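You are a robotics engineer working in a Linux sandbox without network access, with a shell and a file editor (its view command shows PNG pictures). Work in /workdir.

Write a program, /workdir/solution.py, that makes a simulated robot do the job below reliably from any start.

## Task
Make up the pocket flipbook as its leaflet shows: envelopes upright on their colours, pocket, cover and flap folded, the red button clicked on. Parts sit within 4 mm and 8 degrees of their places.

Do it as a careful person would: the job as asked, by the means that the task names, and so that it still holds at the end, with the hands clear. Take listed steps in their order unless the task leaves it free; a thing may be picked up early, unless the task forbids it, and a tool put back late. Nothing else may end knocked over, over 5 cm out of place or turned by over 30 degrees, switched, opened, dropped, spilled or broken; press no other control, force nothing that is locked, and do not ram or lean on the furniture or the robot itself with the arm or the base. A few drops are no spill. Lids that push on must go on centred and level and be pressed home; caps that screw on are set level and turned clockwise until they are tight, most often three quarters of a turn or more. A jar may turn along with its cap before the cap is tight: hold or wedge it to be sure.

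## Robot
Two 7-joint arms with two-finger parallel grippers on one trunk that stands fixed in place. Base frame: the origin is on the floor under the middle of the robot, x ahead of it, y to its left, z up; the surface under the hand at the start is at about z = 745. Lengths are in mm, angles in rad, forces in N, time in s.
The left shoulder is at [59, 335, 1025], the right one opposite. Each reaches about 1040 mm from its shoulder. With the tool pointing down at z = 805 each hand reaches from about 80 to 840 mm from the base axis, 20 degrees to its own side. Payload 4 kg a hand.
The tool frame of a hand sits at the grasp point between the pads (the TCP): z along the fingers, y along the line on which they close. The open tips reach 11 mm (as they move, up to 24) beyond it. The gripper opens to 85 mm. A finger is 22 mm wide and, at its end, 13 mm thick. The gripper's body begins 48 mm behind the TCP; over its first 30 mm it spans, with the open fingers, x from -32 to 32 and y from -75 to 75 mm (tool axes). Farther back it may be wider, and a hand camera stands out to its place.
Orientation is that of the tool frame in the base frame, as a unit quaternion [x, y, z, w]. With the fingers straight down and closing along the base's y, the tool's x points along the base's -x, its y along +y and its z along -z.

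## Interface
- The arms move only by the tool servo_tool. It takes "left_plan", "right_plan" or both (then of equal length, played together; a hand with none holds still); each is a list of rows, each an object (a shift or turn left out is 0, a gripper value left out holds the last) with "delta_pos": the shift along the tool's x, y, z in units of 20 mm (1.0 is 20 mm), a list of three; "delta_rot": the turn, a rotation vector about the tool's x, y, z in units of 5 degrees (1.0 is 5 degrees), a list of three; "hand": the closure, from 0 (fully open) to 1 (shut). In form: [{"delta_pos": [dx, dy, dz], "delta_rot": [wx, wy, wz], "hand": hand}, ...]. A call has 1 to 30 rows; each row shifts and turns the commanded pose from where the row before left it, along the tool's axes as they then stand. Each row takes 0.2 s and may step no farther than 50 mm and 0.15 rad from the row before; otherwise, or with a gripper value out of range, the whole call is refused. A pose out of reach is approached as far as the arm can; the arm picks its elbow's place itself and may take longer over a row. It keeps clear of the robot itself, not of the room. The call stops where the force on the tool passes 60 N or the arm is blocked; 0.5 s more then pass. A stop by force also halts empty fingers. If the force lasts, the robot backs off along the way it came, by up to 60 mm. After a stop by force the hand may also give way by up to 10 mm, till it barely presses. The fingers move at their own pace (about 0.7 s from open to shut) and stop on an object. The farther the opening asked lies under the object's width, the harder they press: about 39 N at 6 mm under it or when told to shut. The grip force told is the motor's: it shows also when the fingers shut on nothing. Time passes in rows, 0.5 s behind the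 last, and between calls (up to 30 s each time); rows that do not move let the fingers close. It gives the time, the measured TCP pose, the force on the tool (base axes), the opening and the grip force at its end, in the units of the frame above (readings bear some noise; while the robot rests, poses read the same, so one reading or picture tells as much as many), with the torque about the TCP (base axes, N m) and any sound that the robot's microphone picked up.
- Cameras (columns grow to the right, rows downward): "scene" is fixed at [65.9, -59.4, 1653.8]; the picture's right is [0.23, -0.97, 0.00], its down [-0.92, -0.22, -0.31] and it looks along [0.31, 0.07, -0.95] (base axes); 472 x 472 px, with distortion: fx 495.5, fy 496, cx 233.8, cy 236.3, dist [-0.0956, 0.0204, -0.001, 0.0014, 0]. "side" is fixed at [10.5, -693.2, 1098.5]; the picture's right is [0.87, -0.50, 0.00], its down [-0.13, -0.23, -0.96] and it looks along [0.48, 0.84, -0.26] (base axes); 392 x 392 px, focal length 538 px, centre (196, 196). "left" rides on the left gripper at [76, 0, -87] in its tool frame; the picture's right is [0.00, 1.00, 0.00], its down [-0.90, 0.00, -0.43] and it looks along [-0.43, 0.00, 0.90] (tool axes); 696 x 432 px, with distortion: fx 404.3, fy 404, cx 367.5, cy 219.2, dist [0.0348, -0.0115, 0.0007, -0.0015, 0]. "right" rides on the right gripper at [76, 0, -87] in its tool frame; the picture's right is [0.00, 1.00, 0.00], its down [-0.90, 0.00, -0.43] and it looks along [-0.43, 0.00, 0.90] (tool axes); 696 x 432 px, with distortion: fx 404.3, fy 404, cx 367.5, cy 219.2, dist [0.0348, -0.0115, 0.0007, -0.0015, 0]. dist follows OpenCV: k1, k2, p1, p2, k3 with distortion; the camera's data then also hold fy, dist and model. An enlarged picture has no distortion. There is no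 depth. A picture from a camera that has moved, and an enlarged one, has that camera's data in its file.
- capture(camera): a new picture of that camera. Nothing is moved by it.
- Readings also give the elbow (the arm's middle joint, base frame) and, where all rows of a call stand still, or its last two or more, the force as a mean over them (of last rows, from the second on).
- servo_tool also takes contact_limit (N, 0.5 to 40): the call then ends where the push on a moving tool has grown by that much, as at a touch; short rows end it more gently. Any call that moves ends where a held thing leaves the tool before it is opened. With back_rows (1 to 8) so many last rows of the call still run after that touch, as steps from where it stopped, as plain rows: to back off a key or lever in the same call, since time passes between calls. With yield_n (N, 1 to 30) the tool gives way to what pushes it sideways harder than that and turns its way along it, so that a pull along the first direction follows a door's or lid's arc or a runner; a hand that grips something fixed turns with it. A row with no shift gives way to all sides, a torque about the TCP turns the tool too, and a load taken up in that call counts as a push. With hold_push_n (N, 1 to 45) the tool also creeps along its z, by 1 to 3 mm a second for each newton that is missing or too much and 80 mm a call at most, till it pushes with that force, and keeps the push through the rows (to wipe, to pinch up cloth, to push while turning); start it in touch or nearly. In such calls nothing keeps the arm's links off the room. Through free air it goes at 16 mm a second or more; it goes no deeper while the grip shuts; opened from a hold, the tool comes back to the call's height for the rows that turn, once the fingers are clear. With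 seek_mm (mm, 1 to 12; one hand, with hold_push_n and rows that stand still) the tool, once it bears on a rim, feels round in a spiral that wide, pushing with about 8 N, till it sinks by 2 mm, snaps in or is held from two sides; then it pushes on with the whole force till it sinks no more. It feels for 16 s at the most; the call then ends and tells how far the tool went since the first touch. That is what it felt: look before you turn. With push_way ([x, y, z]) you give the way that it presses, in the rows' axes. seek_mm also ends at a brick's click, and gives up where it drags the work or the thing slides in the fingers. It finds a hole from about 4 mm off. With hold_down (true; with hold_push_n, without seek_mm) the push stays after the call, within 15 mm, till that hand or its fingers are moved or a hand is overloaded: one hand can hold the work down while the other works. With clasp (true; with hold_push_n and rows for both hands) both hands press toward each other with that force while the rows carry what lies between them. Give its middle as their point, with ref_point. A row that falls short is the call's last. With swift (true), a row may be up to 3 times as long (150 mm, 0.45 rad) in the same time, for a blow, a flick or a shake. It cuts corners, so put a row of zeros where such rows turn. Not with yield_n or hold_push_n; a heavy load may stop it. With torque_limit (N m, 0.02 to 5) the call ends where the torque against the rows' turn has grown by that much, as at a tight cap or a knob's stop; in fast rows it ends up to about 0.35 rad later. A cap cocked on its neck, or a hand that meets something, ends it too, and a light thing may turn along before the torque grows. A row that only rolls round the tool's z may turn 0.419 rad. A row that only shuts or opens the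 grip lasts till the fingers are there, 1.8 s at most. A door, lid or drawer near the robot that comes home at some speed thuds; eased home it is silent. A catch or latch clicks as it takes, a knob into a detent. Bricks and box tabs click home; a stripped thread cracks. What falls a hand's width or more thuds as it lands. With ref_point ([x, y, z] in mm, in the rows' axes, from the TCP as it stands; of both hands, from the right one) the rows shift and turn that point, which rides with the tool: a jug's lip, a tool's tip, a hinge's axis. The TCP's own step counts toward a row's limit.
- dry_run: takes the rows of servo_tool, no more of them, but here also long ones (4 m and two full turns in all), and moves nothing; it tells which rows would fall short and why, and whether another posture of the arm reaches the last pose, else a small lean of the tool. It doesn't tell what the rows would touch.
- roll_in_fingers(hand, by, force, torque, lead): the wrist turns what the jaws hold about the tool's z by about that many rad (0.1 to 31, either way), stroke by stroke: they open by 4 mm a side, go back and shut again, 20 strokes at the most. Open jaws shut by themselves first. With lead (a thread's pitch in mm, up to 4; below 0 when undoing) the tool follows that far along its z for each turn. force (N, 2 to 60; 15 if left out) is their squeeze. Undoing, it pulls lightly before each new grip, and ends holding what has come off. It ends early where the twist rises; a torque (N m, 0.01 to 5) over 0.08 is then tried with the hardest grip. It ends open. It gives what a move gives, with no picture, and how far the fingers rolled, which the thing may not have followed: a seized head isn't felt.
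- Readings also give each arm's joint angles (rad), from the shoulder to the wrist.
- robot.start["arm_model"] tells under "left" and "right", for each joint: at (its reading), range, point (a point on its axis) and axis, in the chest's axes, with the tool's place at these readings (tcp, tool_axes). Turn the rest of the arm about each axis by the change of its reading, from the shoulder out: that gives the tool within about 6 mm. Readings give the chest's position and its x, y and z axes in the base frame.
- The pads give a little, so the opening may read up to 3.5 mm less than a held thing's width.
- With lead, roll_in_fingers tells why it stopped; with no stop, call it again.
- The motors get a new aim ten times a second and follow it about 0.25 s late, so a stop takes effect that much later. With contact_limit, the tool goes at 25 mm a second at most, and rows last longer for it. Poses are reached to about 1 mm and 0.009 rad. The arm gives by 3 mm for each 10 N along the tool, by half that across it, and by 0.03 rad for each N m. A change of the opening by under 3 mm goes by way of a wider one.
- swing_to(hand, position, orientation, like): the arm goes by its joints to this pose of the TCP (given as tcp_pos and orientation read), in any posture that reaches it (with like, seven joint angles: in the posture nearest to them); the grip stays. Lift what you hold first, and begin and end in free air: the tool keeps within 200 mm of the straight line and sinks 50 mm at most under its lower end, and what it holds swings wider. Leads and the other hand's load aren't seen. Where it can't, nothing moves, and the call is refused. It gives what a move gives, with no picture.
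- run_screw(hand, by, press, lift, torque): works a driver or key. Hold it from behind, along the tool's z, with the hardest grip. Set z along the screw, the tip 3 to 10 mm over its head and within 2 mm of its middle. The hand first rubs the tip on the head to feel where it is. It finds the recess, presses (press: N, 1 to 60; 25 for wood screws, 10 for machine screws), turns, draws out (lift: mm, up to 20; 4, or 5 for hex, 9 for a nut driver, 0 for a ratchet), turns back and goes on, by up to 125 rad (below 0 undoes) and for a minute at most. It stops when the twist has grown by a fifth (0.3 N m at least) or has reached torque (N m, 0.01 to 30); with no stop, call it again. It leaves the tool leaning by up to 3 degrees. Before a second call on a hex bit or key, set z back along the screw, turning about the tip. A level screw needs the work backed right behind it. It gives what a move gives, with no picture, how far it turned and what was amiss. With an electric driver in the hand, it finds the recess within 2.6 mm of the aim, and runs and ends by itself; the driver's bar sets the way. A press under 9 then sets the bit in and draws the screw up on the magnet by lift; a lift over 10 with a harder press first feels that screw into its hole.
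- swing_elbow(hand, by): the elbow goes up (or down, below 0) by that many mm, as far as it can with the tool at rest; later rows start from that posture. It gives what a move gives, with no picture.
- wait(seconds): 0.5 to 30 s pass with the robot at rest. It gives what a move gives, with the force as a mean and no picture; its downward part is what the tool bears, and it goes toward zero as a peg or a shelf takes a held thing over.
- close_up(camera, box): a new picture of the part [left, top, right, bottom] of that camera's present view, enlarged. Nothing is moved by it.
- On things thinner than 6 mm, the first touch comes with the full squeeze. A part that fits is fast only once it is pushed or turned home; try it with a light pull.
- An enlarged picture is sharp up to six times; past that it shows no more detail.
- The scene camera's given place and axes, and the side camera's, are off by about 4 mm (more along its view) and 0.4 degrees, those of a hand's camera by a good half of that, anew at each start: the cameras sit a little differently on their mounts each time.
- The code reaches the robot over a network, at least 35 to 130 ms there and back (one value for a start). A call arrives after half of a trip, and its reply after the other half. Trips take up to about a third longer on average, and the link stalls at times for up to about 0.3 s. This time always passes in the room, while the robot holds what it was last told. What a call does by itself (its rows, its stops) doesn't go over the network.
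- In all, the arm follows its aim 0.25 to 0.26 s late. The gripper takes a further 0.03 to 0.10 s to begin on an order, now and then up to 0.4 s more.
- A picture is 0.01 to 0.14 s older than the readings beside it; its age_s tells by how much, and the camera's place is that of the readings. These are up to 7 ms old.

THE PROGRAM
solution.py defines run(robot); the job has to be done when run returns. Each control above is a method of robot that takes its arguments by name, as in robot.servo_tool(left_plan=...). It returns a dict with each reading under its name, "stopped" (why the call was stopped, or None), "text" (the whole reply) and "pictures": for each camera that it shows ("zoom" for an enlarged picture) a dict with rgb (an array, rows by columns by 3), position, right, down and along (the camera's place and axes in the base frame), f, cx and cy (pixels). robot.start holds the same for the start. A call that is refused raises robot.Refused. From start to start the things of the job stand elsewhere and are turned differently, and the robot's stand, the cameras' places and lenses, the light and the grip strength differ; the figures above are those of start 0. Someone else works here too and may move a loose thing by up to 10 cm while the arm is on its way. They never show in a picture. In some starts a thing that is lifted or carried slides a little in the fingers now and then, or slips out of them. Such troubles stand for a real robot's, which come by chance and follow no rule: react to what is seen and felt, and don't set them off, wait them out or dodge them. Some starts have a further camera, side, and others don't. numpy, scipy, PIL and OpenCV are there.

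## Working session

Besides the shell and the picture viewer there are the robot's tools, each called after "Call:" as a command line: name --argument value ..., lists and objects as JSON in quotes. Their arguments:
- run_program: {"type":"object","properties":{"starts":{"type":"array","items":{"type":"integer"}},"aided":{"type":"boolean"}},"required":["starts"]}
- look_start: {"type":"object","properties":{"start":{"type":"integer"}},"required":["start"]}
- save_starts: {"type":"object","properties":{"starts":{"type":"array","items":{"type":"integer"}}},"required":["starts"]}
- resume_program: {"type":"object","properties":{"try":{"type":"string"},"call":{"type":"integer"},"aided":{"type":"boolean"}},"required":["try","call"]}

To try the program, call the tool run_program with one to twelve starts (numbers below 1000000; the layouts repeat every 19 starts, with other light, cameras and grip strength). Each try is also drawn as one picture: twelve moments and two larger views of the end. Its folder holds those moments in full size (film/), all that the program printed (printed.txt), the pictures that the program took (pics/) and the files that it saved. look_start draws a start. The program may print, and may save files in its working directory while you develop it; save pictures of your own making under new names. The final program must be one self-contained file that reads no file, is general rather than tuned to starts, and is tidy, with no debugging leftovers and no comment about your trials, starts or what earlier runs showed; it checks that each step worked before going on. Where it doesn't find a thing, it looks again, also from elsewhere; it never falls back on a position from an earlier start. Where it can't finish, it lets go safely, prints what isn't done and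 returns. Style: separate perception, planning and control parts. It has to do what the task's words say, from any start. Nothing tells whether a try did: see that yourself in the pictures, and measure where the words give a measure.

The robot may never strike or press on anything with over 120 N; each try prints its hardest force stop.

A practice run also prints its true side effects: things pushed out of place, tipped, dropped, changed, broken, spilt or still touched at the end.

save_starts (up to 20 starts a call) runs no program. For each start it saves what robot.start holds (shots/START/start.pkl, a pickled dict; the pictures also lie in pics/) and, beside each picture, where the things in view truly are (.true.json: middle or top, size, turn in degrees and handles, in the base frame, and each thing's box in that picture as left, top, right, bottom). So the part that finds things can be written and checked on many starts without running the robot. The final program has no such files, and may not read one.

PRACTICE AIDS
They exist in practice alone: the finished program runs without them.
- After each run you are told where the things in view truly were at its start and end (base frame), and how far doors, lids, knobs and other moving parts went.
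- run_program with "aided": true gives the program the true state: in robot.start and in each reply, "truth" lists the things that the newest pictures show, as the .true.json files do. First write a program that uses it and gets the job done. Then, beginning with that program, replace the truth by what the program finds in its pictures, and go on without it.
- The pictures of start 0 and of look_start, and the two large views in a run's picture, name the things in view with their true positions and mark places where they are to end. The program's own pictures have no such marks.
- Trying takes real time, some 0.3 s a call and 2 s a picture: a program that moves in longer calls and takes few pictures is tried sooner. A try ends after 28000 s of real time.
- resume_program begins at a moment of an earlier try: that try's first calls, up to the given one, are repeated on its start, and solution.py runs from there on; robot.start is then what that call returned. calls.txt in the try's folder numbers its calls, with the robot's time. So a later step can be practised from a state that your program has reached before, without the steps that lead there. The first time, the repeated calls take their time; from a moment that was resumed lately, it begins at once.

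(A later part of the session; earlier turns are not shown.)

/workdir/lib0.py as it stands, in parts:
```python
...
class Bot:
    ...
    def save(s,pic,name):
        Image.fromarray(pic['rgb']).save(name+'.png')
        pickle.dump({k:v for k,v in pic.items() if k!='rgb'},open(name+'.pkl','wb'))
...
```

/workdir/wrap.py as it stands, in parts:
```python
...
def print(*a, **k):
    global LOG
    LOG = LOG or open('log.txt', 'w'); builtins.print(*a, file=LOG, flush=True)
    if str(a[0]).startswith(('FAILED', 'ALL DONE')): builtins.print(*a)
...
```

Call:
run_program --starts '[295,296,297,298,299,300,301,302,303,304,305,306]'

```text
start 295: the program ran to its end; ended at 539 s after 290 calls; force stops 0; side effects: none; picture: runs/122_start295/film.png
truly, at the start (base frame, mm): scored flipbook middle [428.0, 43.0, 755.0], turned -67.0 degrees; hook-backed envelope middle [527.0, 235.0, 759.0], turned -103.0 degrees; hook-backed envelope middle [409.0, -122.0, 759.0], turned -86.0 degrees; hook-backed envelope middle [495.0, -117.0, 759.0], turned -86.0 degrees; hook-backed envelope middle [443.0, 255.0, 759.0], turned -103.0 degrees; closure button middle [338.0, -78.0, 751.0], turned -162.0 degrees; envelope rest middle [452.0, -120.0, 751.0], turned 4.0 degrees; scored flipbook closure flap middle [455.0, -22.0, 752.0], turned to 22.0 degrees (shut 90.0, open 0.0); pocket flipbook leaflet middle [707.0, 24.0, 878.0], turned -95.0 degrees; snowy roof middle [472.0, 348.0, 775.0], turned -90.0 degrees; scored flipbook wing middle [447.0, -1.0, 746.0], turned to -0.0 degrees (shut 90.0, open 0.0); window wall middle [569.0, 380.0, 780.0], turned -90.0 degrees; battery tea light middle [370.0, 355.0, 763.0], turned -90.0 degrees; envelope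 rest middle [485.0, 245.0, 751.0], turned -13.0 degrees; scored flipbook pocket middle [360.0, 3.0, 751.0], turned to 20.0 degrees (shut 90.0, open 0.0); tall fir half middle [631.0, 360.0, 797.0], turned -90.0 degrees
truly, at the end (base frame, mm): scored flipbook middle [429.0, 39.0, 755.0], turned -67.0 degrees; hook-backed envelope middle [458.0, 53.0, 753.0], turned 113.0 degrees; hook-backed envelope middle [400.0, 29.0, 753.0], turned 113.0 degrees; hook-backed envelope middle [458.0, 50.0, 748.0], turned -67.0 degrees; hook-backed envelope middle [401.0, 28.0, 748.0], turned -67.0 degrees; closure button middle [437.0, 22.0, 764.0], turned -170.0 degrees; battery tea light middle [370.0, 355.0, 763.0], turned -90.0 degrees; snowy roof middle [472.0, 348.0, 775.0], turned -90.0 degrees; village base middle [400.0, 580.0, 754.0], turned -90.0 degrees; short fir half middle [569.0, 464.0, 785.0], turned -90.0 degrees; window wall middle [569.0, 380.0, 780.0], turned -90.0 degrees; door wall middle [569.0, 548.0, 796.0], turned -90.0 degrees; envelope rest middle [485.0, 245.0, 751.0], turned -13.0 degrees; gable wall middle [631.0, 444.0, 806.0], turned -90.0 degrees; tall fir half middle [631.0, 360.0, 797.0], turned -90.0 degrees; window wall middle [631.0, 528.0, 790.0], turned -90.0 degrees
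truly, parts that move: scored flipbook closure flap turns from 90 (shut) to 0 (open) degrees: 22 at the start, -0.1 to 92.9 on the way, 90.6 at the end; scored flipbook wing turns from 90 (shut) to 0 (open) degrees: -0 at the start, -2 to 106.4 on the way, 88.4 at the end; scored flipbook pocket turns from 90 (shut) to 0 (open) degrees: 20 at the start, 8.3 to 97.6 on the way, 80.6 at the end; scored flipbook spine turns from 90 (shut) to 0 (open) degrees: -0 at the start, -3.2 to 99.9 on the way, 88.1 at the end; scored flipbook cover turns from 90 (shut) to 0 (open) degrees: 6.9 at the start, 2.8 to 95 on the way, 91.6 at the end; scored flipbook gusset turns from 90 (shut) to 0 (open) degrees: -0 at the start, -0 to 106 on the way, 98.1 at the end
The flipbook is made up.

start 296: the program ran to its end; ended at 629 s after 293 calls; force stops 0; side effects: none; picture: runs/122_start296/film.png
truly, at the start (base frame, mm): scored flipbook middle [373.0, -65.0, 755.0], turned -92.0 degrees; hook-backed envelope middle [446.0, 160.0, 759.0], turned -91.0 degrees; hook-backed envelope middle [263.0, -203.0, 759.0], turned -93.0 degrees; hook-backed envelope middle [349.0, -208.0, 759.0], turned -93.0 degrees; hook-backed envelope middle [360.0, 161.0, 759.0], turned -91.0 degrees; closure button middle [480.0, 88.0, 751.0], turned -111.0 degrees; pocket flipbook leaflet middle [658.0, 8.0, 878.0], turned -76.0 degrees; tall fir half middle [531.0, 310.0, 797.0], turned -90.0 degrees; envelope rest middle [403.0, 161.0, 751.0], turned -1.0 degrees; window wall middle [469.0, 330.0, 780.0], turned -90.0 degrees; scored flipbook cover middle [375.0, 28.0, 751.0], turned to 6.9 degrees (shut 90.0, open 0.0); snowy roof middle [372.0, 298.0, 775.0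], turned -90.0 degrees; scored flipbook spine middle [374.0, -17.0, 746.0], turned to -0.0 degrees (shut 90.0, open 0.0); scored flipbook closure flap middle [370.0, -135.0, 752.0], turned to 22.0 degrees (shut 90.0, open 0.0); gable wall middle [531.0, 394.0, 806.0], turned -90.0 degrees; envelope rest middle [306.0, -206.0, 751.0], turned -3.0 degrees
truly, at the end (base frame, mm): scored flipbook middle [374.0, -49.0, 755.0], turned -93.0 degrees; hook-backed envelope middle [406.0, -48.0, 753.0], turned 88.0 degrees; hook-backed envelope middle [343.0, -47.0, 753.0], turned 87.0 degrees; hook-backed envelope middle [405.0, -49.0, 748.0], turned -93.0 degrees; hook-backed envelope middle [343.0, -47.0, 748.0], turned -93.0 degrees; closure button middle [373.0, -68.0, 764.0], turned -68.0 degrees; short fir half middle [469.0, 414.0, 785.0], turned -90.0 degrees; snowy roof middle [372.0, 298.0, 775.0], turned -90.0 degrees; village base middle [300.0, 530.0, 754.0], turned -90.0 degrees; window wall middle [469.0, 330.0, 780.0], turned -90.0 degrees; gable wall middle [531.0, 394.0, 806.0], turned -90.0 degrees; battery tea light middle [270.0, 305.0, 763.0], turned -90.0 degrees; window wall middle [531.0, 478.0, 790.0], turned -90.0 degrees; tall fir half middle [531.0, 310.0, 797.0], turned -90.0 degrees; card holder middle [500.0, 530.0, 752.0], turned -90.0 degrees; envelope rest middle [306.0, -206.0, 751.0], turned -3.0 degrees
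truly, parts that move: scored flipbook cover turns from 90 (shut) to 0 (open) degrees: 6.9 at the start, 2.9 to 97.4 on the way, 91.6 at the end; scored flipbook spine turns from 90 (shut) to 0 (open) degrees: -0 at the start, -3.2 to 99.9 on the way, 88 at the end; scored flipbook closure flap turns from 90 (shut) to 0 (open) degrees: 22 at the start, -0.1 to 92.1 on the way, 90.2 at the end; scored flipbook gusset turns from 90 (shut) to 0 (open) degrees: -0 at the start, -0 to 86.4 on the way, 78 at the end; scored flipbook pocket turns from 90 (shut) to 0 (open) degrees: 20 at the start, 16.5 to 102.3 on the way, 100.6 at the end; scored flipbook wing turns from 90 (shut) to 0 (open) degrees: -0 at the start, -1.8 to 102.5 on the way, 88.9 at the end
The flipbook is made up.

start 297: the program ran to its end; ended at 567 s after 304 calls; force stops 0; side effects: none; picture: runs/122_start297/film.png
truly, at the start (base frame, mm): scored flipbook middle [481.0, -29.0, 755.0], turned -109.0 degrees; hook-backed envelope middle [483.0, 156.0, 759.0], turned -87.0 degrees; hook-backed envelope middle [430.0, -257.0, 759.0], turned -76.0 degrees; hook-backed envelope middle [514.0, -235.0, 759.0], turned -76.0 degrees; hook-backed envelope middle [397.0, 151.0, 759.0], turned -87.0 degrees; closure button middle [338.0, 53.0, 751.0], turned -123.0 degrees; snowy roof middle [472.0, 248.0, 775.0], turned -90.0 degrees; window wall middle [569.0, 280.0, 780.0], turned -90.0 degrees; tall fir half middle [631.0, 260.0, 797.0], turned -90.0 degrees; envelope rest middle [440.0, 153.0, 751.0], turned 3.0 degrees; gable wall middle [631.0, 344.0, 806.0], turned -90.0 degrees; short fir half middle [569.0, 364.0, 785.0], turned -90.0 degrees; battery tea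 light middle [370.0, 255.0, 763.0], turned -90.0 degrees; scored flipbook cover middle [511.0, 59.0, 751.0], turned to 6.9 degrees (shut 90.0, open 0.0); scored flipbook spine middle [497.0, 16.0, 746.0], turned to -0.0 degrees (shut 90.0, open 0.0); envelope rest middle [472.0, -246.0, 751.0], turned 14.0 degrees
truly, at the end (base frame, mm): scored flipbook middle [478.0, -35.0, 755.0], turned -109.0 degrees; hook-backed envelope middle [508.0, -43.0, 753.0], turned 70.0 degrees; hook-backed envelope middle [449.0, -22.0, 753.0], turned 71.0 degrees; hook-backed envelope middle [509.0, -45.0, 748.0], turned -108.0 degrees; hook-backed envelope middle [448.0, -24.0, 748.0], turned -109.0 degrees; closure button middle [472.0, -53.0, 764.0], turned 143.0 degrees; village base middle [400.0, 480.0, 754.0], turned -90.0 degrees; battery tea light middle [370.0, 255.0, 763.0], turned -90.0 degrees; door wall middle [569.0, 448.0, 796.0], turned -90.0 degrees; snowy roof middle [472.0, 248.0, 775.0], turned -90.0 degrees; short fir half middle [569.0, 364.0, 785.0], turned -90.0 degrees; window wall middle [569.0, 532.0, 790.0], turned -90.0 degrees; envelope rest middle [472.0, -246.0, 751.0], turned 14.0 degrees; window wall middle [569.0, 280.0, 780.0], turned -90.0 degrees; window wall middle [631.0, 428.0, 790.0], turned -90.0 degrees; gable wall middle [631.0, 344.0, 806.0], turned -90.0 degrees
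truly, parts that move: scored flipbook cover turns from 90 (shut) to 0 (open) degrees: 6.9 at the start, 2.9 to 99.9 on the way, 95.3 at the end; scored flipbook spine turns from 90 (shut) to 0 (open) degrees: -0 at the start, -3.2 to 99.8 on the way, 84.4 at the end; scored flipbook closure flap turns from 90 (shut) to 0 (open) degrees: 22 at the start, 0 to 89.1 on the way, 86.6 at the end; scored flipbook wing turns from 90 (shut) to 0 (open) degrees: -0 at the start, -2.1 to 104.4 on the way, 92.4 at the end; scored flipbook gusset turns from 90 (shut) to 0 (open) degrees: -0 at the start, -0 to 91.5 on the way, 82.2 at the end; scored flipbook pocket turns from 90 (shut) to 0 (open) degrees: 20 at the start, 12.9 to 98.5 on the way, 96.5 at the end
The flipbook is made up.

start 298: the program ran to its end; ended at 717 s after 347 calls; force stops 0; side effects: none; picture: runs/122_start298/film.png
truly, at the start (base frame, mm): scored flipbook middle [381.0, -88.0, 755.0], turned -74.0 degrees; hook-backed envelope middle [397.0, 87.0, 759.0], turned -91.0 degrees; hook-backed envelope middle [323.0, -283.0, 759.0], turned -106.0 degrees; hook-backed envelope middle [405.0, -306.0, 759.0], turned -106.0 degrees; hook-backed envelope middle [311.0, 88.0, 759.0], turned -91.0 degrees; closure button middle [279.0, -41.0, 751.0], turned -109.0 degrees; scored flipbook cover middle [355.0, 1.0, 751.0], turned to 6.9 degrees (shut 90.0, open 0.0); envelope rest middle [354.0, 87.0, 751.0], turned -1.0 degrees; tall fir half middle [531.0, 210.0, 797.0], turned -90.0 degrees; scored flipbook spine middle [368.0, -42.0, 746.0], turned to -0.0 degrees (shut 90.0, open 0.0); pocket flipbook leaflet middle [626.0, -107.0, 878.0], turned -87.0 degrees;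 snowy roof middle [372.0, 198.0, 775.0], turned -90.0 degrees; window wall middle [469.0, 230.0, 780.0], turned -90.0 degrees; scored flipbook wing middle [395.0, -135.0, 746.0], turned to -0.0 degrees (shut 90.0, open 0.0); scored flipbook closure flap middle [401.0, -156.0, 752.0], turned to 22.0 degrees (shut 90.0, open 0.0); scored flipbook gusset middle [321.0, -106.0, 746.0], turned to -0.0 degrees (shut 90.0, open 0.0)
truly, at the end (base frame, mm): scored flipbook middle [416.0, -85.0, 755.0], turned -95.0 degrees; hook-backed envelope middle [450.0, -85.0, 753.0], turned 86.0 degrees; hook-backed envelope middle [385.0, -81.0, 753.0], turned 85.0 degrees; hook-backed envelope middle [448.0, -86.0, 748.0], turned -95.0 degrees; hook-backed envelope middle [384.0, -81.0, 748.0], turned -95.0 degrees; closure button middle [414.0, -104.0, 764.0], turned 66.0 degrees; village base middle [300.0, 430.0, 754.0], turned -90.0 degrees; short fir half middle [469.0, 314.0, 785.0], turned -90.0 degrees; envelope rest middle [364.0, -294.0, 751.0], turned -16.0 degrees; window wall middle [531.0, 378.0, 790.0], turned -90.0 degrees; card holder middle [500.0, 430.0, 752.0], turned -90.0 degrees; gable wall middle [531.0, 294.0, 806.0], turned -90.0 degrees; window wall middle [469.0, 230.0, 780.0], turned -90.0 degrees; snowy roof middle [372.0, 198.0, 775.0], turned -90.0 degrees; battery tea light middle [270.0, 205.0, 763.0], turned -90.0 degrees; tall fir half middle [531.0, 210.0, 797.0], turned -90.0 degrees
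truly, parts that move: scored flipbook cover turns from 90 (shut) to 0 (open) degrees: 6.9 at the start, 2.8 to 99.5 on the way, 91.2 at the end; scored flipbook spine turns from 90 (shut) to 0 (open) degrees: -0 at the start, -3.2 to 99.9 on the way, 88.5 at the end; scored flipbook wing turns from 90 (shut) to 0 (open) degrees: -0 at the start, -2 to 107 on the way, 89.1 at the end; scored flipbook closure flap turns from 90 (shut) to 0 (open) degrees: 22 at the start, -0.3 to 92 on the way, 90 at the end; scored flipbook gusset turns from 90 (shut) to 0 (open) degrees: -0 at the start, -0 to 100.3 on the way, 96.7 at the end; scored flipbook pocket turns from 90 (shut) to 0 (open) degrees: 20 at the start, 1.7 to 97.3 on the way, 82 at the end
The flipbook is made up.

start 299: the program ran to its end; ended at 754 s after 364 calls; force stops 0; side effects: none; picture: runs/122_start299/film.png
truly, at the start (base frame, mm): scored flipbook middle [382.0, -55.0, 755.0], turned -86.0 degrees; hook-backed envelope middle [420.0, 162.0, 759.0], turned -96.0 degrees; hook-backed envelope middle [269.0, -161.0, 759.0], turned -114.0 degrees; hook-backed envelope middle [347.0, -196.0, 759.0], turned -114.0 degrees; hook-backed envelope middle [335.0, 170.0, 759.0], turned -96.0 degrees; closure button middle [237.0, 56.0, 751.0], turned -135.0 degrees; tall fir half middle [531.0, 310.0, 797.0], turned -90.0 degrees; window wall middle [469.0, 330.0, 780.0], turned -90.0 degrees; gable wall middle [531.0, 394.0, 806.0], turned -90.0 degrees; snowy roof middle [372.0, 298.0, 775.0], turned -90.0 degrees; envelope rest middle [378.0, 166.0, 751.0], turned -6.0 degrees; pocket flipbook leaflet middle [661.0, -1.0, 878.0], turned -102.0 degrees; short fir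 half middle [469.0, 414.0, 785.0], turned -90.0 degrees; scored flipbook cover middle [376.0, 38.0, 751.0], turned to 6.9 degrees (shut 90.0, open 0.0); scored flipbook closure flap middle [387.0, -125.0, 752.0], turned to 22.0 degrees (shut 90.0, open 0.0); scored flipbook wing middle [385.0, -104.0, 746.0], turned to -0.0 degrees (shut 90.0, open 0.0)
truly, at the end (base frame, mm): scored flipbook middle [380.0, -53.0, 755.0], turned -87.0 degrees; hook-backed envelope middle [412.0, -50.0, 753.0], turned 93.0 degrees; hook-backed envelope middle [350.0, -53.0, 753.0], turned 93.0 degrees; hook-backed envelope middle [413.0, -51.0, 748.0], turned -87.0 degrees; hook-backed envelope middle [350.0, -55.0, 748.0], turned -87.0 degrees; closure button middle [381.0, -72.0, 764.0], turned -127.0 degrees; door wall middle [469.0, 498.0, 796.0], turned -90.0 degrees; short fir half middle [469.0, 414.0, 785.0], turned -90.0 degrees; snowy roof middle [372.0, 298.0, 775.0], turned -90.0 degrees; village base middle [300.0, 530.0, 754.0], turned -90.0 degrees; window wall middle [469.0, 330.0, 780.0], turned -90.0 degrees; battery tea light middle [270.0, 305.0, 763.0], turned -90.0 degrees; gable wall middle [531.0, 394.0, 806.0], turned -90.0 degrees; window wall middle [531.0, 478.0, 790.0], turned -90.0 degrees; tall fir half middle [531.0, 310.0, 797.0], turned -90.0 degrees; card holder middle [500.0, 530.0, 752.0], turned -90.0 degrees
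truly, parts that move: scored flipbook cover turns from 90 (shut) to 0 (open) degrees: 6.9 at the start, 2.3 to 94.6 on the way, 86.3 at the end; scored flipbook closure flap turns from 90 (shut) to 0 (open) degrees: 22 at the start, -0.2 to 98.9 on the way, 96.3 at the end; scored flipbook wing turns from 90 (shut) to 0 (open) degrees: -0 at the start, -1.7 to 104.8 on the way, 82.6 at the end; scored flipbook spine turns from 90 (shut) to 0 (open) degrees: -0 at the start, -3.2 to 99.9 on the way, 93.4 at the end; scored flipbook gusset turns from 90 (shut) to 0 (open) degrees: -0 at the start, -0 to 95 on the way, 90 at the end; scored flipbook pocket turns from 90 (shut) to 0 (open) degrees: 20 at the start, 8.2 to 97.9 on the way, 89 at the end
The flipbook is made up.

start 300: the program ran to its end; ended at 711 s after 342 calls; force stops 0; side effects: none; picture: runs/122_start300/film.png
truly, at the start (base frame, mm): scored flipbook middle [430.0, -76.0, 755.0], turned -97.0 degrees; hook-backed envelope middle [520.0, 108.0, 759.0], turned -87.0 degrees; hook-backed envelope middle [309.0, -249.0, 759.0], turned -97.0 degrees; hook-backed envelope middle [394.0, -259.0, 759.0], turned -97.0 degrees; hook-backed envelope middle [434.0, 103.0, 759.0], turned -87.0 degrees; closure button middle [529.0, -309.0, 751.0], turned 77.0 degrees; snowy roof middle [422.0, 198.0, 775.0], turned -90.0 degrees; window wall middle [519.0, 230.0, 780.0], turned -90.0 degrees; envelope rest middle [477.0, 105.0, 751.0], turned 3.0 degrees; tall fir half middle [581.0, 210.0, 797.0], turned -90.0 degrees; scored flipbook cover middle [442.0, 16.0, 751.0], turned to 6.9 degrees (shut 90.0, open 0.0); gable wall middle [581.0, 294.0, 806.0], turned -90.0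 degrees; battery tea light middle [320.0, 205.0, 763.0], turned -90.0 degrees; short fir half middle [519.0, 314.0, 785.0], turned -90.0 degrees; scored flipbook spine middle [436.0, -29.0, 746.0], turned to -0.0 degrees (shut 90.0, open 0.0); envelope rest middle [352.0, -254.0, 751.0], turned -7.0 degrees
truly, at the end (base frame, mm): scored flipbook middle [431.0, -90.0, 755.0], turned -97.0 degrees; hook-backed envelope middle [463.0, -93.0, 753.0], turned 83.0 degrees; hook-backed envelope middle [402.0, -86.0, 753.0], turned 83.0 degrees; hook-backed envelope middle [461.0, -94.0, 748.0], turned -97.0 degrees; hook-backed envelope middle [402.0, -86.0, 748.0], turned -97.0 degrees; closure button middle [429.0, -109.0, 764.0], turned 132.0 degrees; village base middle [350.0, 430.0, 754.0], turned -90.0 degrees; door wall middle [519.0, 398.0, 796.0], turned -90.0 degrees; envelope rest middle [352.0, -254.0, 751.0], turned -7.0 degrees; short fir half middle [519.0, 314.0, 785.0], turned -90.0 degrees; gable wall middle [581.0, 462.0, 796.0], turned -90.0 degrees; window wall middle [581.0, 378.0, 790.0], turned -90.0 degrees; snowy roof middle [418.0, 207.0, 775.0], turned -87.0 degrees; card holder middle [550.0, 430.0, 752.0], turned -90.0 degrees; battery tea light middle [320.0, 205.0, 763.0], turned -90.0 degrees; gable wall middle [581.0, 294.0, 806.0], turned -90.0 degrees
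truly, parts that move: scored flipbook cover turns from 90 (shut) to 0 (open) degrees: 6.9 at the start, 2.9 to 90.1 on the way, 82 at the end; scored flipbook spine turns from 90 (shut) to 0 (open) degrees: -0 at the start, -3.2 to 99.9 on the way, 97.6 at the end; scored flipbook gusset turns from 90 (shut) to 0 (open) degrees: -0 at the start, -0 to 108.1 on the way, 102.8 at the end; scored flipbook pocket turns from 90 (shut) to 0 (open) degrees: 20 at the start, -0.8 to 96.6 on the way, 75.9 at the end; scored flipbook wing turns from 90 (shut) to 0 (open) degrees: -0 at the start, -1.6 to 98.9 on the way, 83 at the end; scored flipbook closure flap turns from 90 (shut) to 0 (open) degrees: 22 at the start, -0.2 to 98.9 on the way, 96 at the end
The flipbook is made up.

start 301: the program ran to its end; ended at 624 s after 332 calls; force stops 0; side effects: none; picture: runs/122_start301/film.png
truly, at the start (base frame, mm): scored flipbook middle [429.0, -41.0, 755.0], turned -100.0 degrees; hook-backed envelope middle [398.0, 151.0, 759.0], turned -88.0 degrees; hook-backed envelope middle [331.0, -211.0, 759.0], turned -110.0 degrees; hook-backed envelope middle [412.0, -240.0, 759.0], turned -110.0 degrees; hook-backed envelope middle [312.0, 148.0, 759.0], turned -88.0 degrees; closure button middle [368.0, -125.0, 751.0], turned 73.0 degrees; tall fir half middle [581.0, 260.0, 797.0], turned -90.0 degrees; pocket flipbook leaflet middle [629.0, -63.0, 878.0], turned -86.0 degrees; window wall middle [519.0, 280.0, 780.0], turned -90.0 degrees; scored flipbook cover middle [444.0, 51.0, 751.0], turned to 6.9 degrees (shut 90.0, open 0.0); snowy roof middle [422.0, 248.0, 775.0], turned -90.0 degrees; scored flipbook spine middle [437.0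, 6.0, 746.0], turned to -0.0 degrees (shut 90.0, open 0.0); gable wall middle [581.0, 344.0, 806.0], turned -90.0 degrees; envelope rest middle [372.0, -226.0, 751.0], turned -20.0 degrees; envelope rest middle [355.0, 150.0, 751.0], turned 2.0 degrees; short fir half middle [519.0, 364.0, 785.0], turned -90.0 degrees
truly, at the end (base frame, mm): scored flipbook middle [431.0, -39.0, 755.0], turned -100.0 degrees; hook-backed envelope middle [462.0, -43.0, 753.0], turned 80.0 degrees; hook-backed envelope middle [402.0, -34.0, 753.0], turned 81.0 degrees; hook-backed envelope middle [463.0, -45.0, 748.0], turned -100.0 degrees; hook-backed envelope middle [401.0, -35.0, 748.0], turned -100.0 degrees; closure button middle [428.0, -58.0, 764.0], turned 2.0 degrees; village base middle [350.0, 480.0, 754.0], turned -90.0 degrees; door wall middle [519.0, 448.0, 796.0], turned -90.0 degrees; short fir half middle [519.0, 364.0, 785.0], turned -90.0 degrees; battery tea light middle [320.0, 255.0, 763.0], turned -90.0 degrees; snowy roof middle [422.0, 248.0, 775.0], turned -90.0 degrees; window wall middle [519.0, 280.0, 780.0], turned -90.0 degrees; window wall middle [581.0, 428.0, 790.0], turned -90.0 degrees; envelope rest middle [372.0, -226.0, 751.0], turned -20.0 degrees; gable wall middle [581.0, 344.0, 806.0], turned -90.0 degrees; card holder middle [550.0, 480.0, 752.0], turned -90.0 degrees
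truly, parts that move: scored flipbook cover turns from 90 (shut) to 0 (open) degrees: 6.9 at the start, 2.9 to 95.8 on the way, 88.3 at the end; scored flipbook spine turns from 90 (shut) to 0 (open) degrees: -0 at the start, -3.2 to 99.9 on the way, 91.4 at the end; scored flipbook closure flap turns from 90 (shut) to 0 (open) degrees: 22 at the start, -0.2 to 92.5 on the way, 90.5 at the end; scored flipbook gusset turns from 90 (shut) to 0 (open) degrees: -0 at the start, -0 to 90.5 on the way, 87.7 at the end; scored flipbook pocket turns from 90 (shut) to 0 (open) degrees: 20 at the start, 10.7 to 98.2 on the way, 91 at the end; scored flipbook wing turns from 90 (shut) to 0 (open) degrees: -0 at the start, -1.9 to 105.3 on the way, 88.6 at the end
The flipbook is made up.

start 302: the program ran to its end; ended at 563 s after 290 calls; force stops 0; side effects: none; picture: runs/122_start302/film.png
truly, at the start (base frame, mm): scored flipbook middle [437.0, -16.0, 755.0], turned -104.0 degrees; hook-backed envelope middle [440.0, 177.0, 759.0], turned -70.0 degrees; hook-backed envelope middle [452.0, -202.0, 759.0], turned -75.0 degrees; hook-backed envelope middle [535.0, -180.0, 759.0], turned -75.0 degrees; hook-backed envelope middle [360.0, 147.0, 759.0], turned -70.0 degrees; closure button middle [317.0, -11.0, 751.0], turned 150.0 degrees; scored flipbook cover middle [459.0, 75.0, 751.0], turned to 6.9 degrees (shut 90.0, open 0.0); envelope rest middle [493.0, -191.0, 751.0], turned 15.0 degrees; envelope rest middle [400.0, 162.0, 751.0], turned 20.0 degrees; snowy roof middle [472.0, 298.0, 775.0], turned -90.0 degrees; pocket flipbook leaflet middle [710.0, 7.0, 878.0], turned -88.0 degrees; scored flipbook spine middle [448.0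, 31.0, 746.0], turned to -0.0 degrees (shut 90.0, open 0.0); window wall middle [569.0, 330.0, 780.0], turned -90.0 degrees; tall fir half middle [631.0, 310.0, 797.0], turned -90.0 degrees; scored flipbook closure flap middle [420.0, -84.0, 752.0], turned to 22.0 degrees (shut 90.0, open 0.0); scored flipbook wing middle [425.0, -63.0, 746.0], turned to -0.0 degrees (shut 90.0, open 0.0)
truly, at the end (base frame, mm): scored flipbook middle [437.0, -19.0, 755.0], turned -104.0 degrees; hook-backed envelope middle [469.0, -23.0, 753.0], turned 75.0 degrees; hook-backed envelope middle [410.0, -9.0, 753.0], turned 76.0 degrees; hook-backed envelope middle [467.0, -24.0, 748.0], turned -105.0 degrees; hook-backed envelope middle [408.0, -11.0, 748.0], turned -104.0 degrees; closure button middle [433.0, -37.0, 764.0], turned 107.0 degrees; village base middle [400.0, 530.0, 754.0], turned -90.0 degrees; battery tea light middle [370.0, 305.0, 763.0], turned -90.0 degrees; snowy roof middle [472.0, 298.0, 775.0], turned -90.0 degrees; short fir half middle [569.0, 414.0, 785.0], turned -90.0 degrees; window wall middle [569.0, 330.0, 780.0], turned -90.0 degrees; gable wall middle [631.0, 394.0, 806.0], turned -90.0 degrees; envelope rest middle [400.0, 162.0, 751.0], turned 20.0 degrees; card holder middle [600.0, 530.0, 752.0], turned -90.0 degrees; envelope rest middle [493.0, -191.0, 751.0], turned 15.0 degrees; tall fir half middle [631.0, 310.0, 797.0], turned -90.0 degrees
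truly, parts that move: scored flipbook cover turns from 90 (shut) to 0 (open) degrees: 6.9 at the start, 2.9 to 97.1 on the way, 95 at the end; scored flipbook spine turns from 90 (shut) to 0 (open) degrees: -0 at the start, -3.2 to 99.9 on the way, 84.6 at the end; scored flipbook closure flap turns from 90 (shut) to 0 (open) degrees: 22 at the start, -0.2 to 90.9 on the way, 88.4 at the end; scored flipbook wing turns from 90 (shut) to 0 (open) degrees: -0 at the start, -2 to 103.2 on the way, 90.6 at the end; scored flipbook gusset turns from 90 (shut) to 0 (open) degrees: -0 at the start, -0 to 95.8 on the way, 90.2 at the end; scored flipbook pocket turns from 90 (shut) to 0 (open) degrees: 20 at the start, 3.3 to 96.5 on the way, 88.5 at the end
The flipbook is made up.

start 303: the program ran to its end; ended at 541 s after 285 calls; force stops 0; side effects: none; picture: runs/122_start303/film.png
truly, at the start (base frame, mm): scored flipbook middle [354.0, -19.0, 755.0], turned -94.0 degrees; hook-backed envelope middle [424.0, 174.0, 759.0], turned -109.0 degrees; hook-backed envelope middle [359.0, -179.0, 759.0], turned -101.0 degrees; hook-backed envelope middle [444.0, -196.0, 759.0], turned -101.0 degrees; hook-backed envelope middle [342.0, 201.0, 759.0], turned -109.0 degrees; closure button middle [248.0, -142.0, 751.0], turned -127.0 degrees; pocket flipbook leaflet middle [639.0, -14.0, 878.0], turned -90.0 degrees; envelope rest middle [402.0, -188.0, 751.0], turned -11.0 degrees; tall fir half middle [531.0, 310.0, 797.0], turned -90.0 degrees; scored flipbook closure flap middle [349.0, -89.0, 752.0], turned to 22.0 degrees (shut 90.0, open 0.0); scored flipbook wing middle [351.0, -67.0, 746.0], turned to -0.0 degrees (shut 90.0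, open 0.0); window wall middle [469.0, 330.0, 780.0], turned -90.0 degrees; envelope rest middle [383.0, 188.0, 751.0], turned -19.0 degrees; gable wall middle [531.0, 394.0, 806.0], turned -90.0 degrees; snowy roof middle [372.0, 298.0, 775.0], turned -90.0 degrees; scored flipbook cover middle [359.0, 74.0, 751.0], turned to 6.9 degrees (shut 90.0, open 0.0)
truly, at the end (base frame, mm): scored flipbook middle [352.0, -22.0, 755.0], turned -93.0 degrees; hook-backed envelope middle [383.0, -21.0, 753.0], turned 87.0 degrees; hook-backed envelope middle [321.0, -19.0, 753.0], turned 86.0 degrees; hook-backed envelope middle [384.0, -24.0, 748.0], turned -94.0 degrees; hook-backed envelope middle [321.0, -20.0, 748.0], turned -94.0 degrees; closure button middle [351.0, -41.0, 764.0], turned -131.0 degrees; short fir half middle [469.0, 414.0, 785.0], turned -90.0 degrees; snowy roof middle [372.0, 298.0, 775.0], turned -90.0 degrees; village base middle [300.0, 530.0, 754.0], turned -90.0 degrees; window wall middle [469.0, 330.0, 780.0], turned -90.0 degrees; battery tea light middle [270.0, 305.0, 763.0], turned -90.0 degrees; gable wall middle [531.0, 394.0, 806.0], turned -90.0 degrees; tall fir half middle [531.0, 310.0, 797.0], turned -90.0 degrees; card holder middle [500.0, 530.0, 752.0], turned -90.0 degrees; envelope rest middle [383.0, 188.0, 751.0], turned -19.0 degrees; envelope rest middle [402.0, -188.0, 751.0], turned -11.0 degrees
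truly, parts that move: scored flipbook closure flap turns from 90 (shut) to 0 (open) degrees: 22 at the start, -0.2 to 89.8 on the way, 87.3 at the end; scored flipbook wing turns from 90 (shut) to 0 (open) degrees: -0 at the start, -1.9 to 106.7 on the way, 91.8 at the end; scored flipbook cover turns from 90 (shut) to 0 (open) degrees: 6.9 at the start, 2.9 to 94.5 on the way, 91.6 at the end; scored flipbook spine turns from 90 (shut) to 0 (open) degrees: -0 at the start, -3.2 to 99.9 on the way, 88.1 at the end; scored flipbook gusset turns from 90 (shut) to 0 (open) degrees: -0 at the start, -0 to 93.1 on the way, 90.1 at the end; scored flipbook pocket turns from 90 (shut) to 0 (open) degrees: 20 at the start, 9.4 to 99.2 on the way, 88.7 at the end
The flipbook is made up.

start 304: the program ran to its end; ended at 581 s after 301 calls; force stops 0; side effects: none; picture: runs/122_start304/film.png
truly, at the start (base frame, mm): scored flipbook middle [326.0, 0.0, 755.0], turned -69.0 degrees; hook-backed envelope middle [450.0, 196.0, 759.0], turned -83.0 degrees; hook-backed envelope middle [347.0, -198.0, 759.0], turned -85.0 degrees; hook-backed envelope middle [432.0, -190.0, 759.0], turned -85.0 degrees; hook-backed envelope middle [365.0, 186.0, 759.0], turned -83.0 degrees; closure button middle [485.0, 4.0, 751.0], turned -83.0 degrees; tall fir half middle [531.0, 310.0, 797.0], turned -90.0 degrees; window wall middle [469.0, 330.0, 780.0], turned -90.0 degrees; gable wall middle [531.0, 394.0, 806.0], turned -90.0 degrees; snowy roof middle [372.0, 298.0, 775.0], turned -90.0 degrees; envelope rest middle [407.0, 191.0, 751.0], turned 7.0 degrees; short fir half middle [469.0, 414.0, 785.0], turned -90.0 degrees; pocket flipbook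 leaflet middle [636.0, 41.0, 878.0], turned -89.0 degrees; window wall middle [531.0, 478.0, 790.0], turned -90.0 degrees; envelope rest middle [390.0, -194.0, 751.0], turned 5.0 degrees; door wall middle [469.0, 498.0, 796.0], turned -90.0 degrees
truly, at the end (base frame, mm): scored flipbook middle [351.0, -17.0, 755.0], turned -76.0 degrees; hook-backed envelope middle [381.0, -6.0, 753.0], turned 104.0 degrees; hook-backed envelope middle [322.0, -23.0, 753.0], turned 104.0 degrees; hook-backed envelope middle [381.0, -8.0, 748.0], turned -76.0 degrees; hook-backed envelope middle [322.0, -24.0, 748.0], turned -76.0 degrees; closure button middle [356.0, -35.0, 764.0], turned -24.0 degrees; door wall middle [469.0, 498.0, 796.0], turned -90.0 degrees; short fir half middle [469.0, 414.0, 785.0], turned -90.0 degrees; snowy roof middle [372.0, 298.0, 775.0], turned -90.0 degrees; village base middle [300.0, 530.0, 754.0], turned -90.0 degrees; window wall middle [469.0, 330.0, 780.0], turned -90.0 degrees; battery tea light middle [270.0, 305.0, 763.0], turned -90.0 degrees; gable wall middle [531.0, 394.0, 806.0], turned -90.0 degrees; window wall middle [531.0, 478.0, 790.0], turned -90.0 degrees; tall fir half middle [531.0, 310.0, 797.0], turned -90.0 degrees; card holder middle [500.0, 530.0, 752.0], turned -90.0 degrees
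truly, parts that move: scored flipbook spine turns from 90 (shut) to 0 (open) degrees: -0 at the start, -3.2 to 99.9 on the way, 89.3 at the end; scored flipbook cover turns from 90 (shut) to 0 (open) degrees: 6.9 at the start, 2.8 to 96.7 on the way, 90.4 at the end; scored flipbook gusset turns from 90 (shut) to 0 (open) degrees: -0 at the start, -0 to 103.6 on the way, 98.5 at the end; scored flipbook pocket turns from 90 (shut) to 0 (open) degrees: 20 at the start, 3.4 to 101.4 on the way, 80.2 at the end; scored flipbook wing turns from 90 (shut) to 0 (open) degrees: -0 at the start, -2 to 105.3 on the way, 88.8 at the end; scored flipbook closure flap turns from 90 (shut) to 0 (open) degrees: 22 at the start, -0.3 to 92.3 on the way, 90.3 at the end
The flipbook is made up.

start 305: the program ran to its end; ended at 658 s after 308 calls; force stops 0; side effects: none; picture: runs/122_start305/film.png
truly, at the start (base frame, mm): scored flipbook middle [380.0, -39.0, 755.0], turned -78.0 degrees; hook-backed envelope middle [354.0, 173.0, 759.0], turned -82.0 degrees; hook-backed envelope middle [367.0, -174.0, 759.0], turned -81.0 degrees; hook-backed envelope middle [452.0, -160.0, 759.0], turned -81.0 degrees; hook-backed envelope middle [269.0, 162.0, 759.0], turned -82.0 degrees; closure button middle [488.0, -29.0, 751.0], turned -103.0 degrees; tall fir half middle [531.0, 310.0, 797.0], turned -90.0 degrees; window wall middle [469.0, 330.0, 780.0], turned -90.0 degrees; gable wall middle [531.0, 394.0, 806.0], turned -90.0 degrees; pocket flipbook leaflet middle [643.0, 15.0, 878.0], turned -89.0 degrees; snowy roof middle [372.0, 298.0, 775.0], turned -90.0 degrees; envelope rest middle [409.0, -167.0, 751.0], turned 9.0 degrees; short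 fir half middle [469.0, 414.0, 785.0], turned -90.0 degrees; scored flipbook closure flap middle [395.0, -108.0, 752.0], turned to 22.0 degrees (shut 90.0, open 0.0); envelope rest middle [312.0, 168.0, 751.0], turned 8.0 degrees; scored flipbook cover middle [362.0, 52.0, 751.0], turned to 6.9 degrees (shut 90.0, open 0.0)
truly, at the end (base frame, mm): scored flipbook middle [379.0, -25.0, 755.0], turned -87.0 degrees; hook-backed envelope middle [411.0, -23.0, 753.0], turned 93.0 degrees; hook-backed envelope middle [348.0, -25.0, 753.0], turned 93.0 degrees; hook-backed envelope middle [411.0, -24.0, 748.0], turned -86.0 degrees; hook-backed envelope middle [350.0, -26.0, 748.0], turned -87.0 degrees; closure button middle [380.0, -44.0, 764.0], turned -55.0 degrees; door wall middle [469.0, 498.0, 796.0], turned -90.0 degrees; short fir half middle [469.0, 414.0, 785.0], turned -90.0 degrees; snowy roof middle [372.0, 298.0, 775.0], turned -90.0 degrees; village base middle [300.0, 530.0, 754.0], turned -90.0 degrees; window wall middle [469.0, 330.0, 780.0], turned -90.0 degrees; battery tea light middle [270.0, 305.0, 763.0], turned -90.0 degrees; gable wall middle [531.0, 394.0, 806.0], turned -90.0 degrees; window wall middle [531.0, 478.0, 790.0], turned -90.0 degrees; tall fir half middle [531.0, 310.0, 797.0], turned -90.0 degrees; card holder middle [500.0, 530.0, 752.0], turned -90.0 degrees
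truly, parts that move: scored flipbook closure flap turns from 90 (shut) to 0 (open) degrees: 22 at the start, -0.2 to 94 on the way, 91.3 at the end; scored flipbook cover turns from 90 (shut) to 0 (open) degrees: 6.9 at the start, 2.9 to 91.9 on the way, 84.9 at the end; scored flipbook spine turns from 90 (shut) to 0 (open) degrees: -0 at the start, -3.2 to 99.9 on the way, 94.8 at the end; scored flipbook gusset turns from 90 (shut) to 0 (open) degrees: -0 at the start, -0 to 99.2 on the way, 94.5 at the end; scored flipbook pocket turns from 90 (shut) to 0 (open) degrees: 20 at the start, 4.5 to 101.8 on the way, 84.2 at the end; scored flipbook wing turns from 90 (shut) to 0 (open) degrees: -0 at the start, -1.8 to 100.5 on the way, 87.7 at the end
The flipbook is made up.

start 306: the program ran to its end; ended at 725 s after 335 calls; force stops 0; side effects: none; picture: runs/122_start306/film.png
truly, at the start (base frame, mm): scored flipbook middle [360.0, -34.0, 755.0], turned -102.0 degrees; hook-backed envelope middle [371.0, 179.0, 759.0], turned -90.0 degrees; hook-backed envelope middle [322.0, -186.0, 759.0], turned -90.0 degrees; hook-backed envelope middle [408.0, -186.0, 759.0], turned -90.0 degrees; hook-backed envelope middle [285.0, 180.0, 759.0], turned -90.0 degrees; closure button middle [268.0, -116.0, 751.0], turned 43.0 degrees; tall fir half middle [531.0, 310.0, 797.0], turned -90.0 degrees; window wall middle [469.0, 330.0, 780.0], turned -90.0 degrees; gable wall middle [531.0, 394.0, 806.0], turned -90.0 degrees; snowy roof middle [372.0, 298.0, 775.0], turned -90.0 degrees; short fir half middle [469.0, 414.0, 785.0], turned -90.0 degrees; pocket flipbook leaflet middle [570.0, -16.0, 878.0], turned -95.0 degrees;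 window wall middle [531.0, 478.0, 790.0], turned -90.0 degrees; envelope rest middle [328.0, 179.0, 751.0], turned 0.0 degrees; envelope rest middle [365.0, -186.0, 751.0], turned 0.0 degrees; scored flipbook cover middle [379.0, 58.0, 751.0], turned to 6.9 degrees (shut 90.0, open 0.0)
truly, at the end (base frame, mm): scored flipbook middle [363.0, -37.0, 755.0], turned -95.0 degrees; hook-backed envelope middle [395.0, -38.0, 753.0], turned 85.0 degrees; hook-backed envelope middle [331.0, -32.0, 753.0], turned 85.0 degrees; hook-backed envelope middle [395.0, -39.0, 748.0], turned -95.0 degrees; hook-backed envelope middle [333.0, -34.0, 748.0], turned -95.0 degrees; closure button middle [361.0, -56.0, 764.0], turned -10.0 degrees; short fir half middle [469.0, 414.0, 785.0], turned -90.0 degrees; door wall middle [469.0, 498.0, 796.0], turned -90.0 degrees; snowy roof middle [372.0, 298.0, 775.0], turned -90.0 degrees; village base middle [300.0, 530.0, 754.0], turned -90.0 degrees; window wall middle [469.0, 330.0, 780.0], turned -90.0 degrees; battery tea light middle [270.0, 305.0, 763.0], turned -90.0 degrees; gable wall middle [531.0, 394.0, 806.0], turned -90.0 degrees; window wall middle [531.0, 478.0, 790.0], turned -90.0 degrees; tall fir half middle [531.0, 310.0, 797.0], turned -90.0 degrees; card holder middle [500.0, 530.0, 752.0], turned -90.0 degrees
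truly, parts that move: scored flipbook cover turns from 90 (shut) to 0 (open) degrees: 6.9 at the start, 2.9 to 95.9 on the way, 90.9 at the end; scored flipbook spine turns from 90 (shut) to 0 (open) degrees: -0 at the start, -3.2 to 99.9 on the way, 88.8 at the end; scored flipbook gusset turns from 90 (shut) to 0 (open) degrees: -0 at the start, -0 to 93.1 on the way, 88.2 at the end; scored flipbook wing turns from 90 (shut) to 0 (open) degrees: -0 at the start, -1.8 to 104.2 on the way, 94.1 at the end; scored flipbook pocket turns from 90 (shut) to 0 (open) degrees: 20 at the start, 1.2 to 100.4 on the way, 90.6 at the end; scored flipbook closure flap turns from 90 (shut) to 0 (open) degrees: 22 at the start, -0.2 to 88.6 on the way, 84.9 at the end
The flipbook is made up.
```

```bash
cd /workdir; ls runs/122_start300/pics | head -80 | tr '\n' ' '; ls runs/122_start300/film; python - <<'E'
from PIL import Image
import glob
ds=[d for d in sorted(glob.glob('runs/*_start*')) if int(d.split('start')[1])%19==15 and int(d[5:8])>=89]
print(ds)
W=Image.new('RGB',(1600,800))
for i,d in enumerate(ds[-8:]):
    W.paste(Image.open(d+'/film.png').convert('RGB').crop((120,600,520,1000)),(400*(i%4),400*(i//4)))
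W.save('/tmp/l15.png')
E
grep -n "class Room" -A75 src/*.py | cut -d- -f3- | head -120
```

```text
000_left.json 000_left.png 000_right.json 000_right.png 000_scene.json 000_scene.png 000_side.json 000_side.png 004_scene.json 004_scene.png 007_left.json 007_left.png 009_left.json 009_left.png 012_left.json 012_left.png 017_right.json 017_right.png 019_right.json 019_right.png 023_right.json 023_right.png 026_scene.json 026_scene.png 029_left.json 029_left.png 031_left.json 031_left.png 035_right.json 035_right.png 037_right.json 037_right.png 040_right.json 040_right.png 044_right.json 044_right.png 046_right.json 046_right.png 056_right.json 056_right.png 060_right.json 060_right.png 062_right.json 062_right.png 075_right.json 075_right.png 080_left.json 080_left.png 092_right.json 092_right.png 098_left.json 098_left.png 100_left.json 100_left.png 109_left.json 109_left.png 111_left.json 111_left.png 120_left.json 120_left.png 129_left.json 129_left.png 131_left.json 131_left.png 139_left.json 139_left.png 150_left.json 150_left.png 153_left.json 153_left.png 155_left.json 155_left.png 164_left.json 164_left.png 166_left.json 166_left.png 173_left.json 173_left.png 184_right.json 184_right.png 00_0s.png
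01_53s.png
02_91s.png
03_112s.png
04_145s.png
05_194s.png
06_239s.png
07_301s.png
08_373s.png
09_464s.png
10_581s.png
11_711s.png
['runs/090_start167', 'runs/092_start186', 'runs/098_start205', 'runs/108_start224', 'runs/113_start34', 'runs/116_start243', 'runs/118_start262', 'runs/119_start281', 'runs/122_start300']
src/d_plan.py:192:class Room:
    """What stands round the book: the rests, the leaflet, and a kit of tall parts left of the left rest."""

    def __init__(self):
        self.leaflet, self.rests, self.kit, self.table = None, [], [], None

    def furnish(self, book, envelopes, button):
        leaflet = self.leaflet
        self.rests = [(Frame(*e.origin[:2], e.yaw), 26, 40, REST_TOP) for e in envelopes if e.height == REST_TOP]
        known = [footprint(open_book_blocks(book) + button_blocks(button) + self.rests)]
        left = [frame.origin for frame, *_ in self.rests if book.local(frame.origin)[0] < -40]
        if left:
            self.kit = [(Frame(*np.mean(left, 0)[:2], (leaflet or book).yaw).moved(-260, 50), 200, 220, 120)]
        if leaflet:
            known.append(leaflet.at([[-LEAFLET_WIDTH / 2, 0, 0], [LEAFLET_WIDTH / 2, 0, 0]]))
        self.table = ConvexHull(np.vstack(known)[:, :2]).equations

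    def gap(self, points, more=()):
        gap = block_gap(points, [*self.rests, *more])
        if self.leaflet:
            u, v, z = self.leaflet.local(points).T
            cos, sin, _ = heading(LEAFLET_LEAN)
            beyond = [np.abs(u) - LEAFLET_WIDTH / 2, z * sin - v * cos, z - LEAFLET_HEIGHT, v - 200]
            gap = min(gap, np.max(beyond, 0).min() - LEAFLET_DOUBT)
        return gap

    def overhang(self, points):
        """How far points lie outside the part of the table that is known from the things on it."""
        return max(0.0, (np.atleast_2d(points)[:, :2] @ self.table[:, :2].T + self.table[:, 2]).max())


class Planner:
    """Chooses places, grips and routes."""

    def __init__(self, models, room):
        self.models, self.room = models, room
        self.balked = []

    def book_cost(self, book, azimuth):
        strain = sum(self.models[hand].strain([book.pose(pose) for pose in poses])
                     for hand, _, poses in stations(azimuth))
        return (strain + 2 * shortfall(self.room.gap(book.at(working_space(azimuth))), 7)
                + 2 * shortfall(self.room.gap(footprint(open_book_blocks(book)) + 6 * UP), 3)
                + 0.5 * self.room.overhang(book.at([[-145, 30, 0], [100, -22, 0], [-43, -60, 0], [43, -60, 0]])))

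    def book_place(self, book):
        """Where near its place the book leaves both hands room and reach, and the flap hand's lean for it."""
        def cost(move):
            u, v, yaw, azimuth = move
            if np.hypot(u, v) > 38 or abs(yaw) > 22 or azimuth not in FLAP_AZIMUTHS:
                return np.inf
            return (self.book_cost(book.moved(u, v, yaw), azimuth) + 0.02 * np.hypot(u, v) + 0.06 * abs(yaw)
                    - 0.02 * azimuth)

        cost = lru_cache(None)(cost)
        best = (0, 0, 0, FLAP_AZIMUTHS[1])
        for size in (12, 6, 3):
            steps = [np.array([size * u, size * v, 0, 0]) for u in (-1, 0, 1) for v in (-1, 0, 1)]
            steps += [sign * np.array(step) for sign in (1, -1) for step in ([0, 0, size // 3 * 2, 0], [0, 0, 0, 15])]
            while (better := min((tuple(best + step) for step in steps), key=cost)) != best \
                    and cost(better) < cost(best):
                best = better
        stay = min(((0, 0, 0, azimuth) for azimuth in FLAP_AZIMUTHS), key=cost)
        if cost(stay) < cost(best) + 2:
            best = stay
        return book.moved(*best[:3]), int(best[3])

    def worth_sliding(self, book, goal, azimuth):
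        return not book.near(goal, 3, 2) and self.book_cost(book, azimuth) > self.book_cost(goal, azimuth) + 2

    def slide_grip(self, book, goal):
        """The hand, and its pose in the book's frame, that can drag the book to a goal."""
        def cost(choice):
            hand, grip = choice
            poses = [frame.pose(grip) for frame in (book, goal)]
            return (self.models[hand].strain([raised(poses[0], 80), *poses])
```

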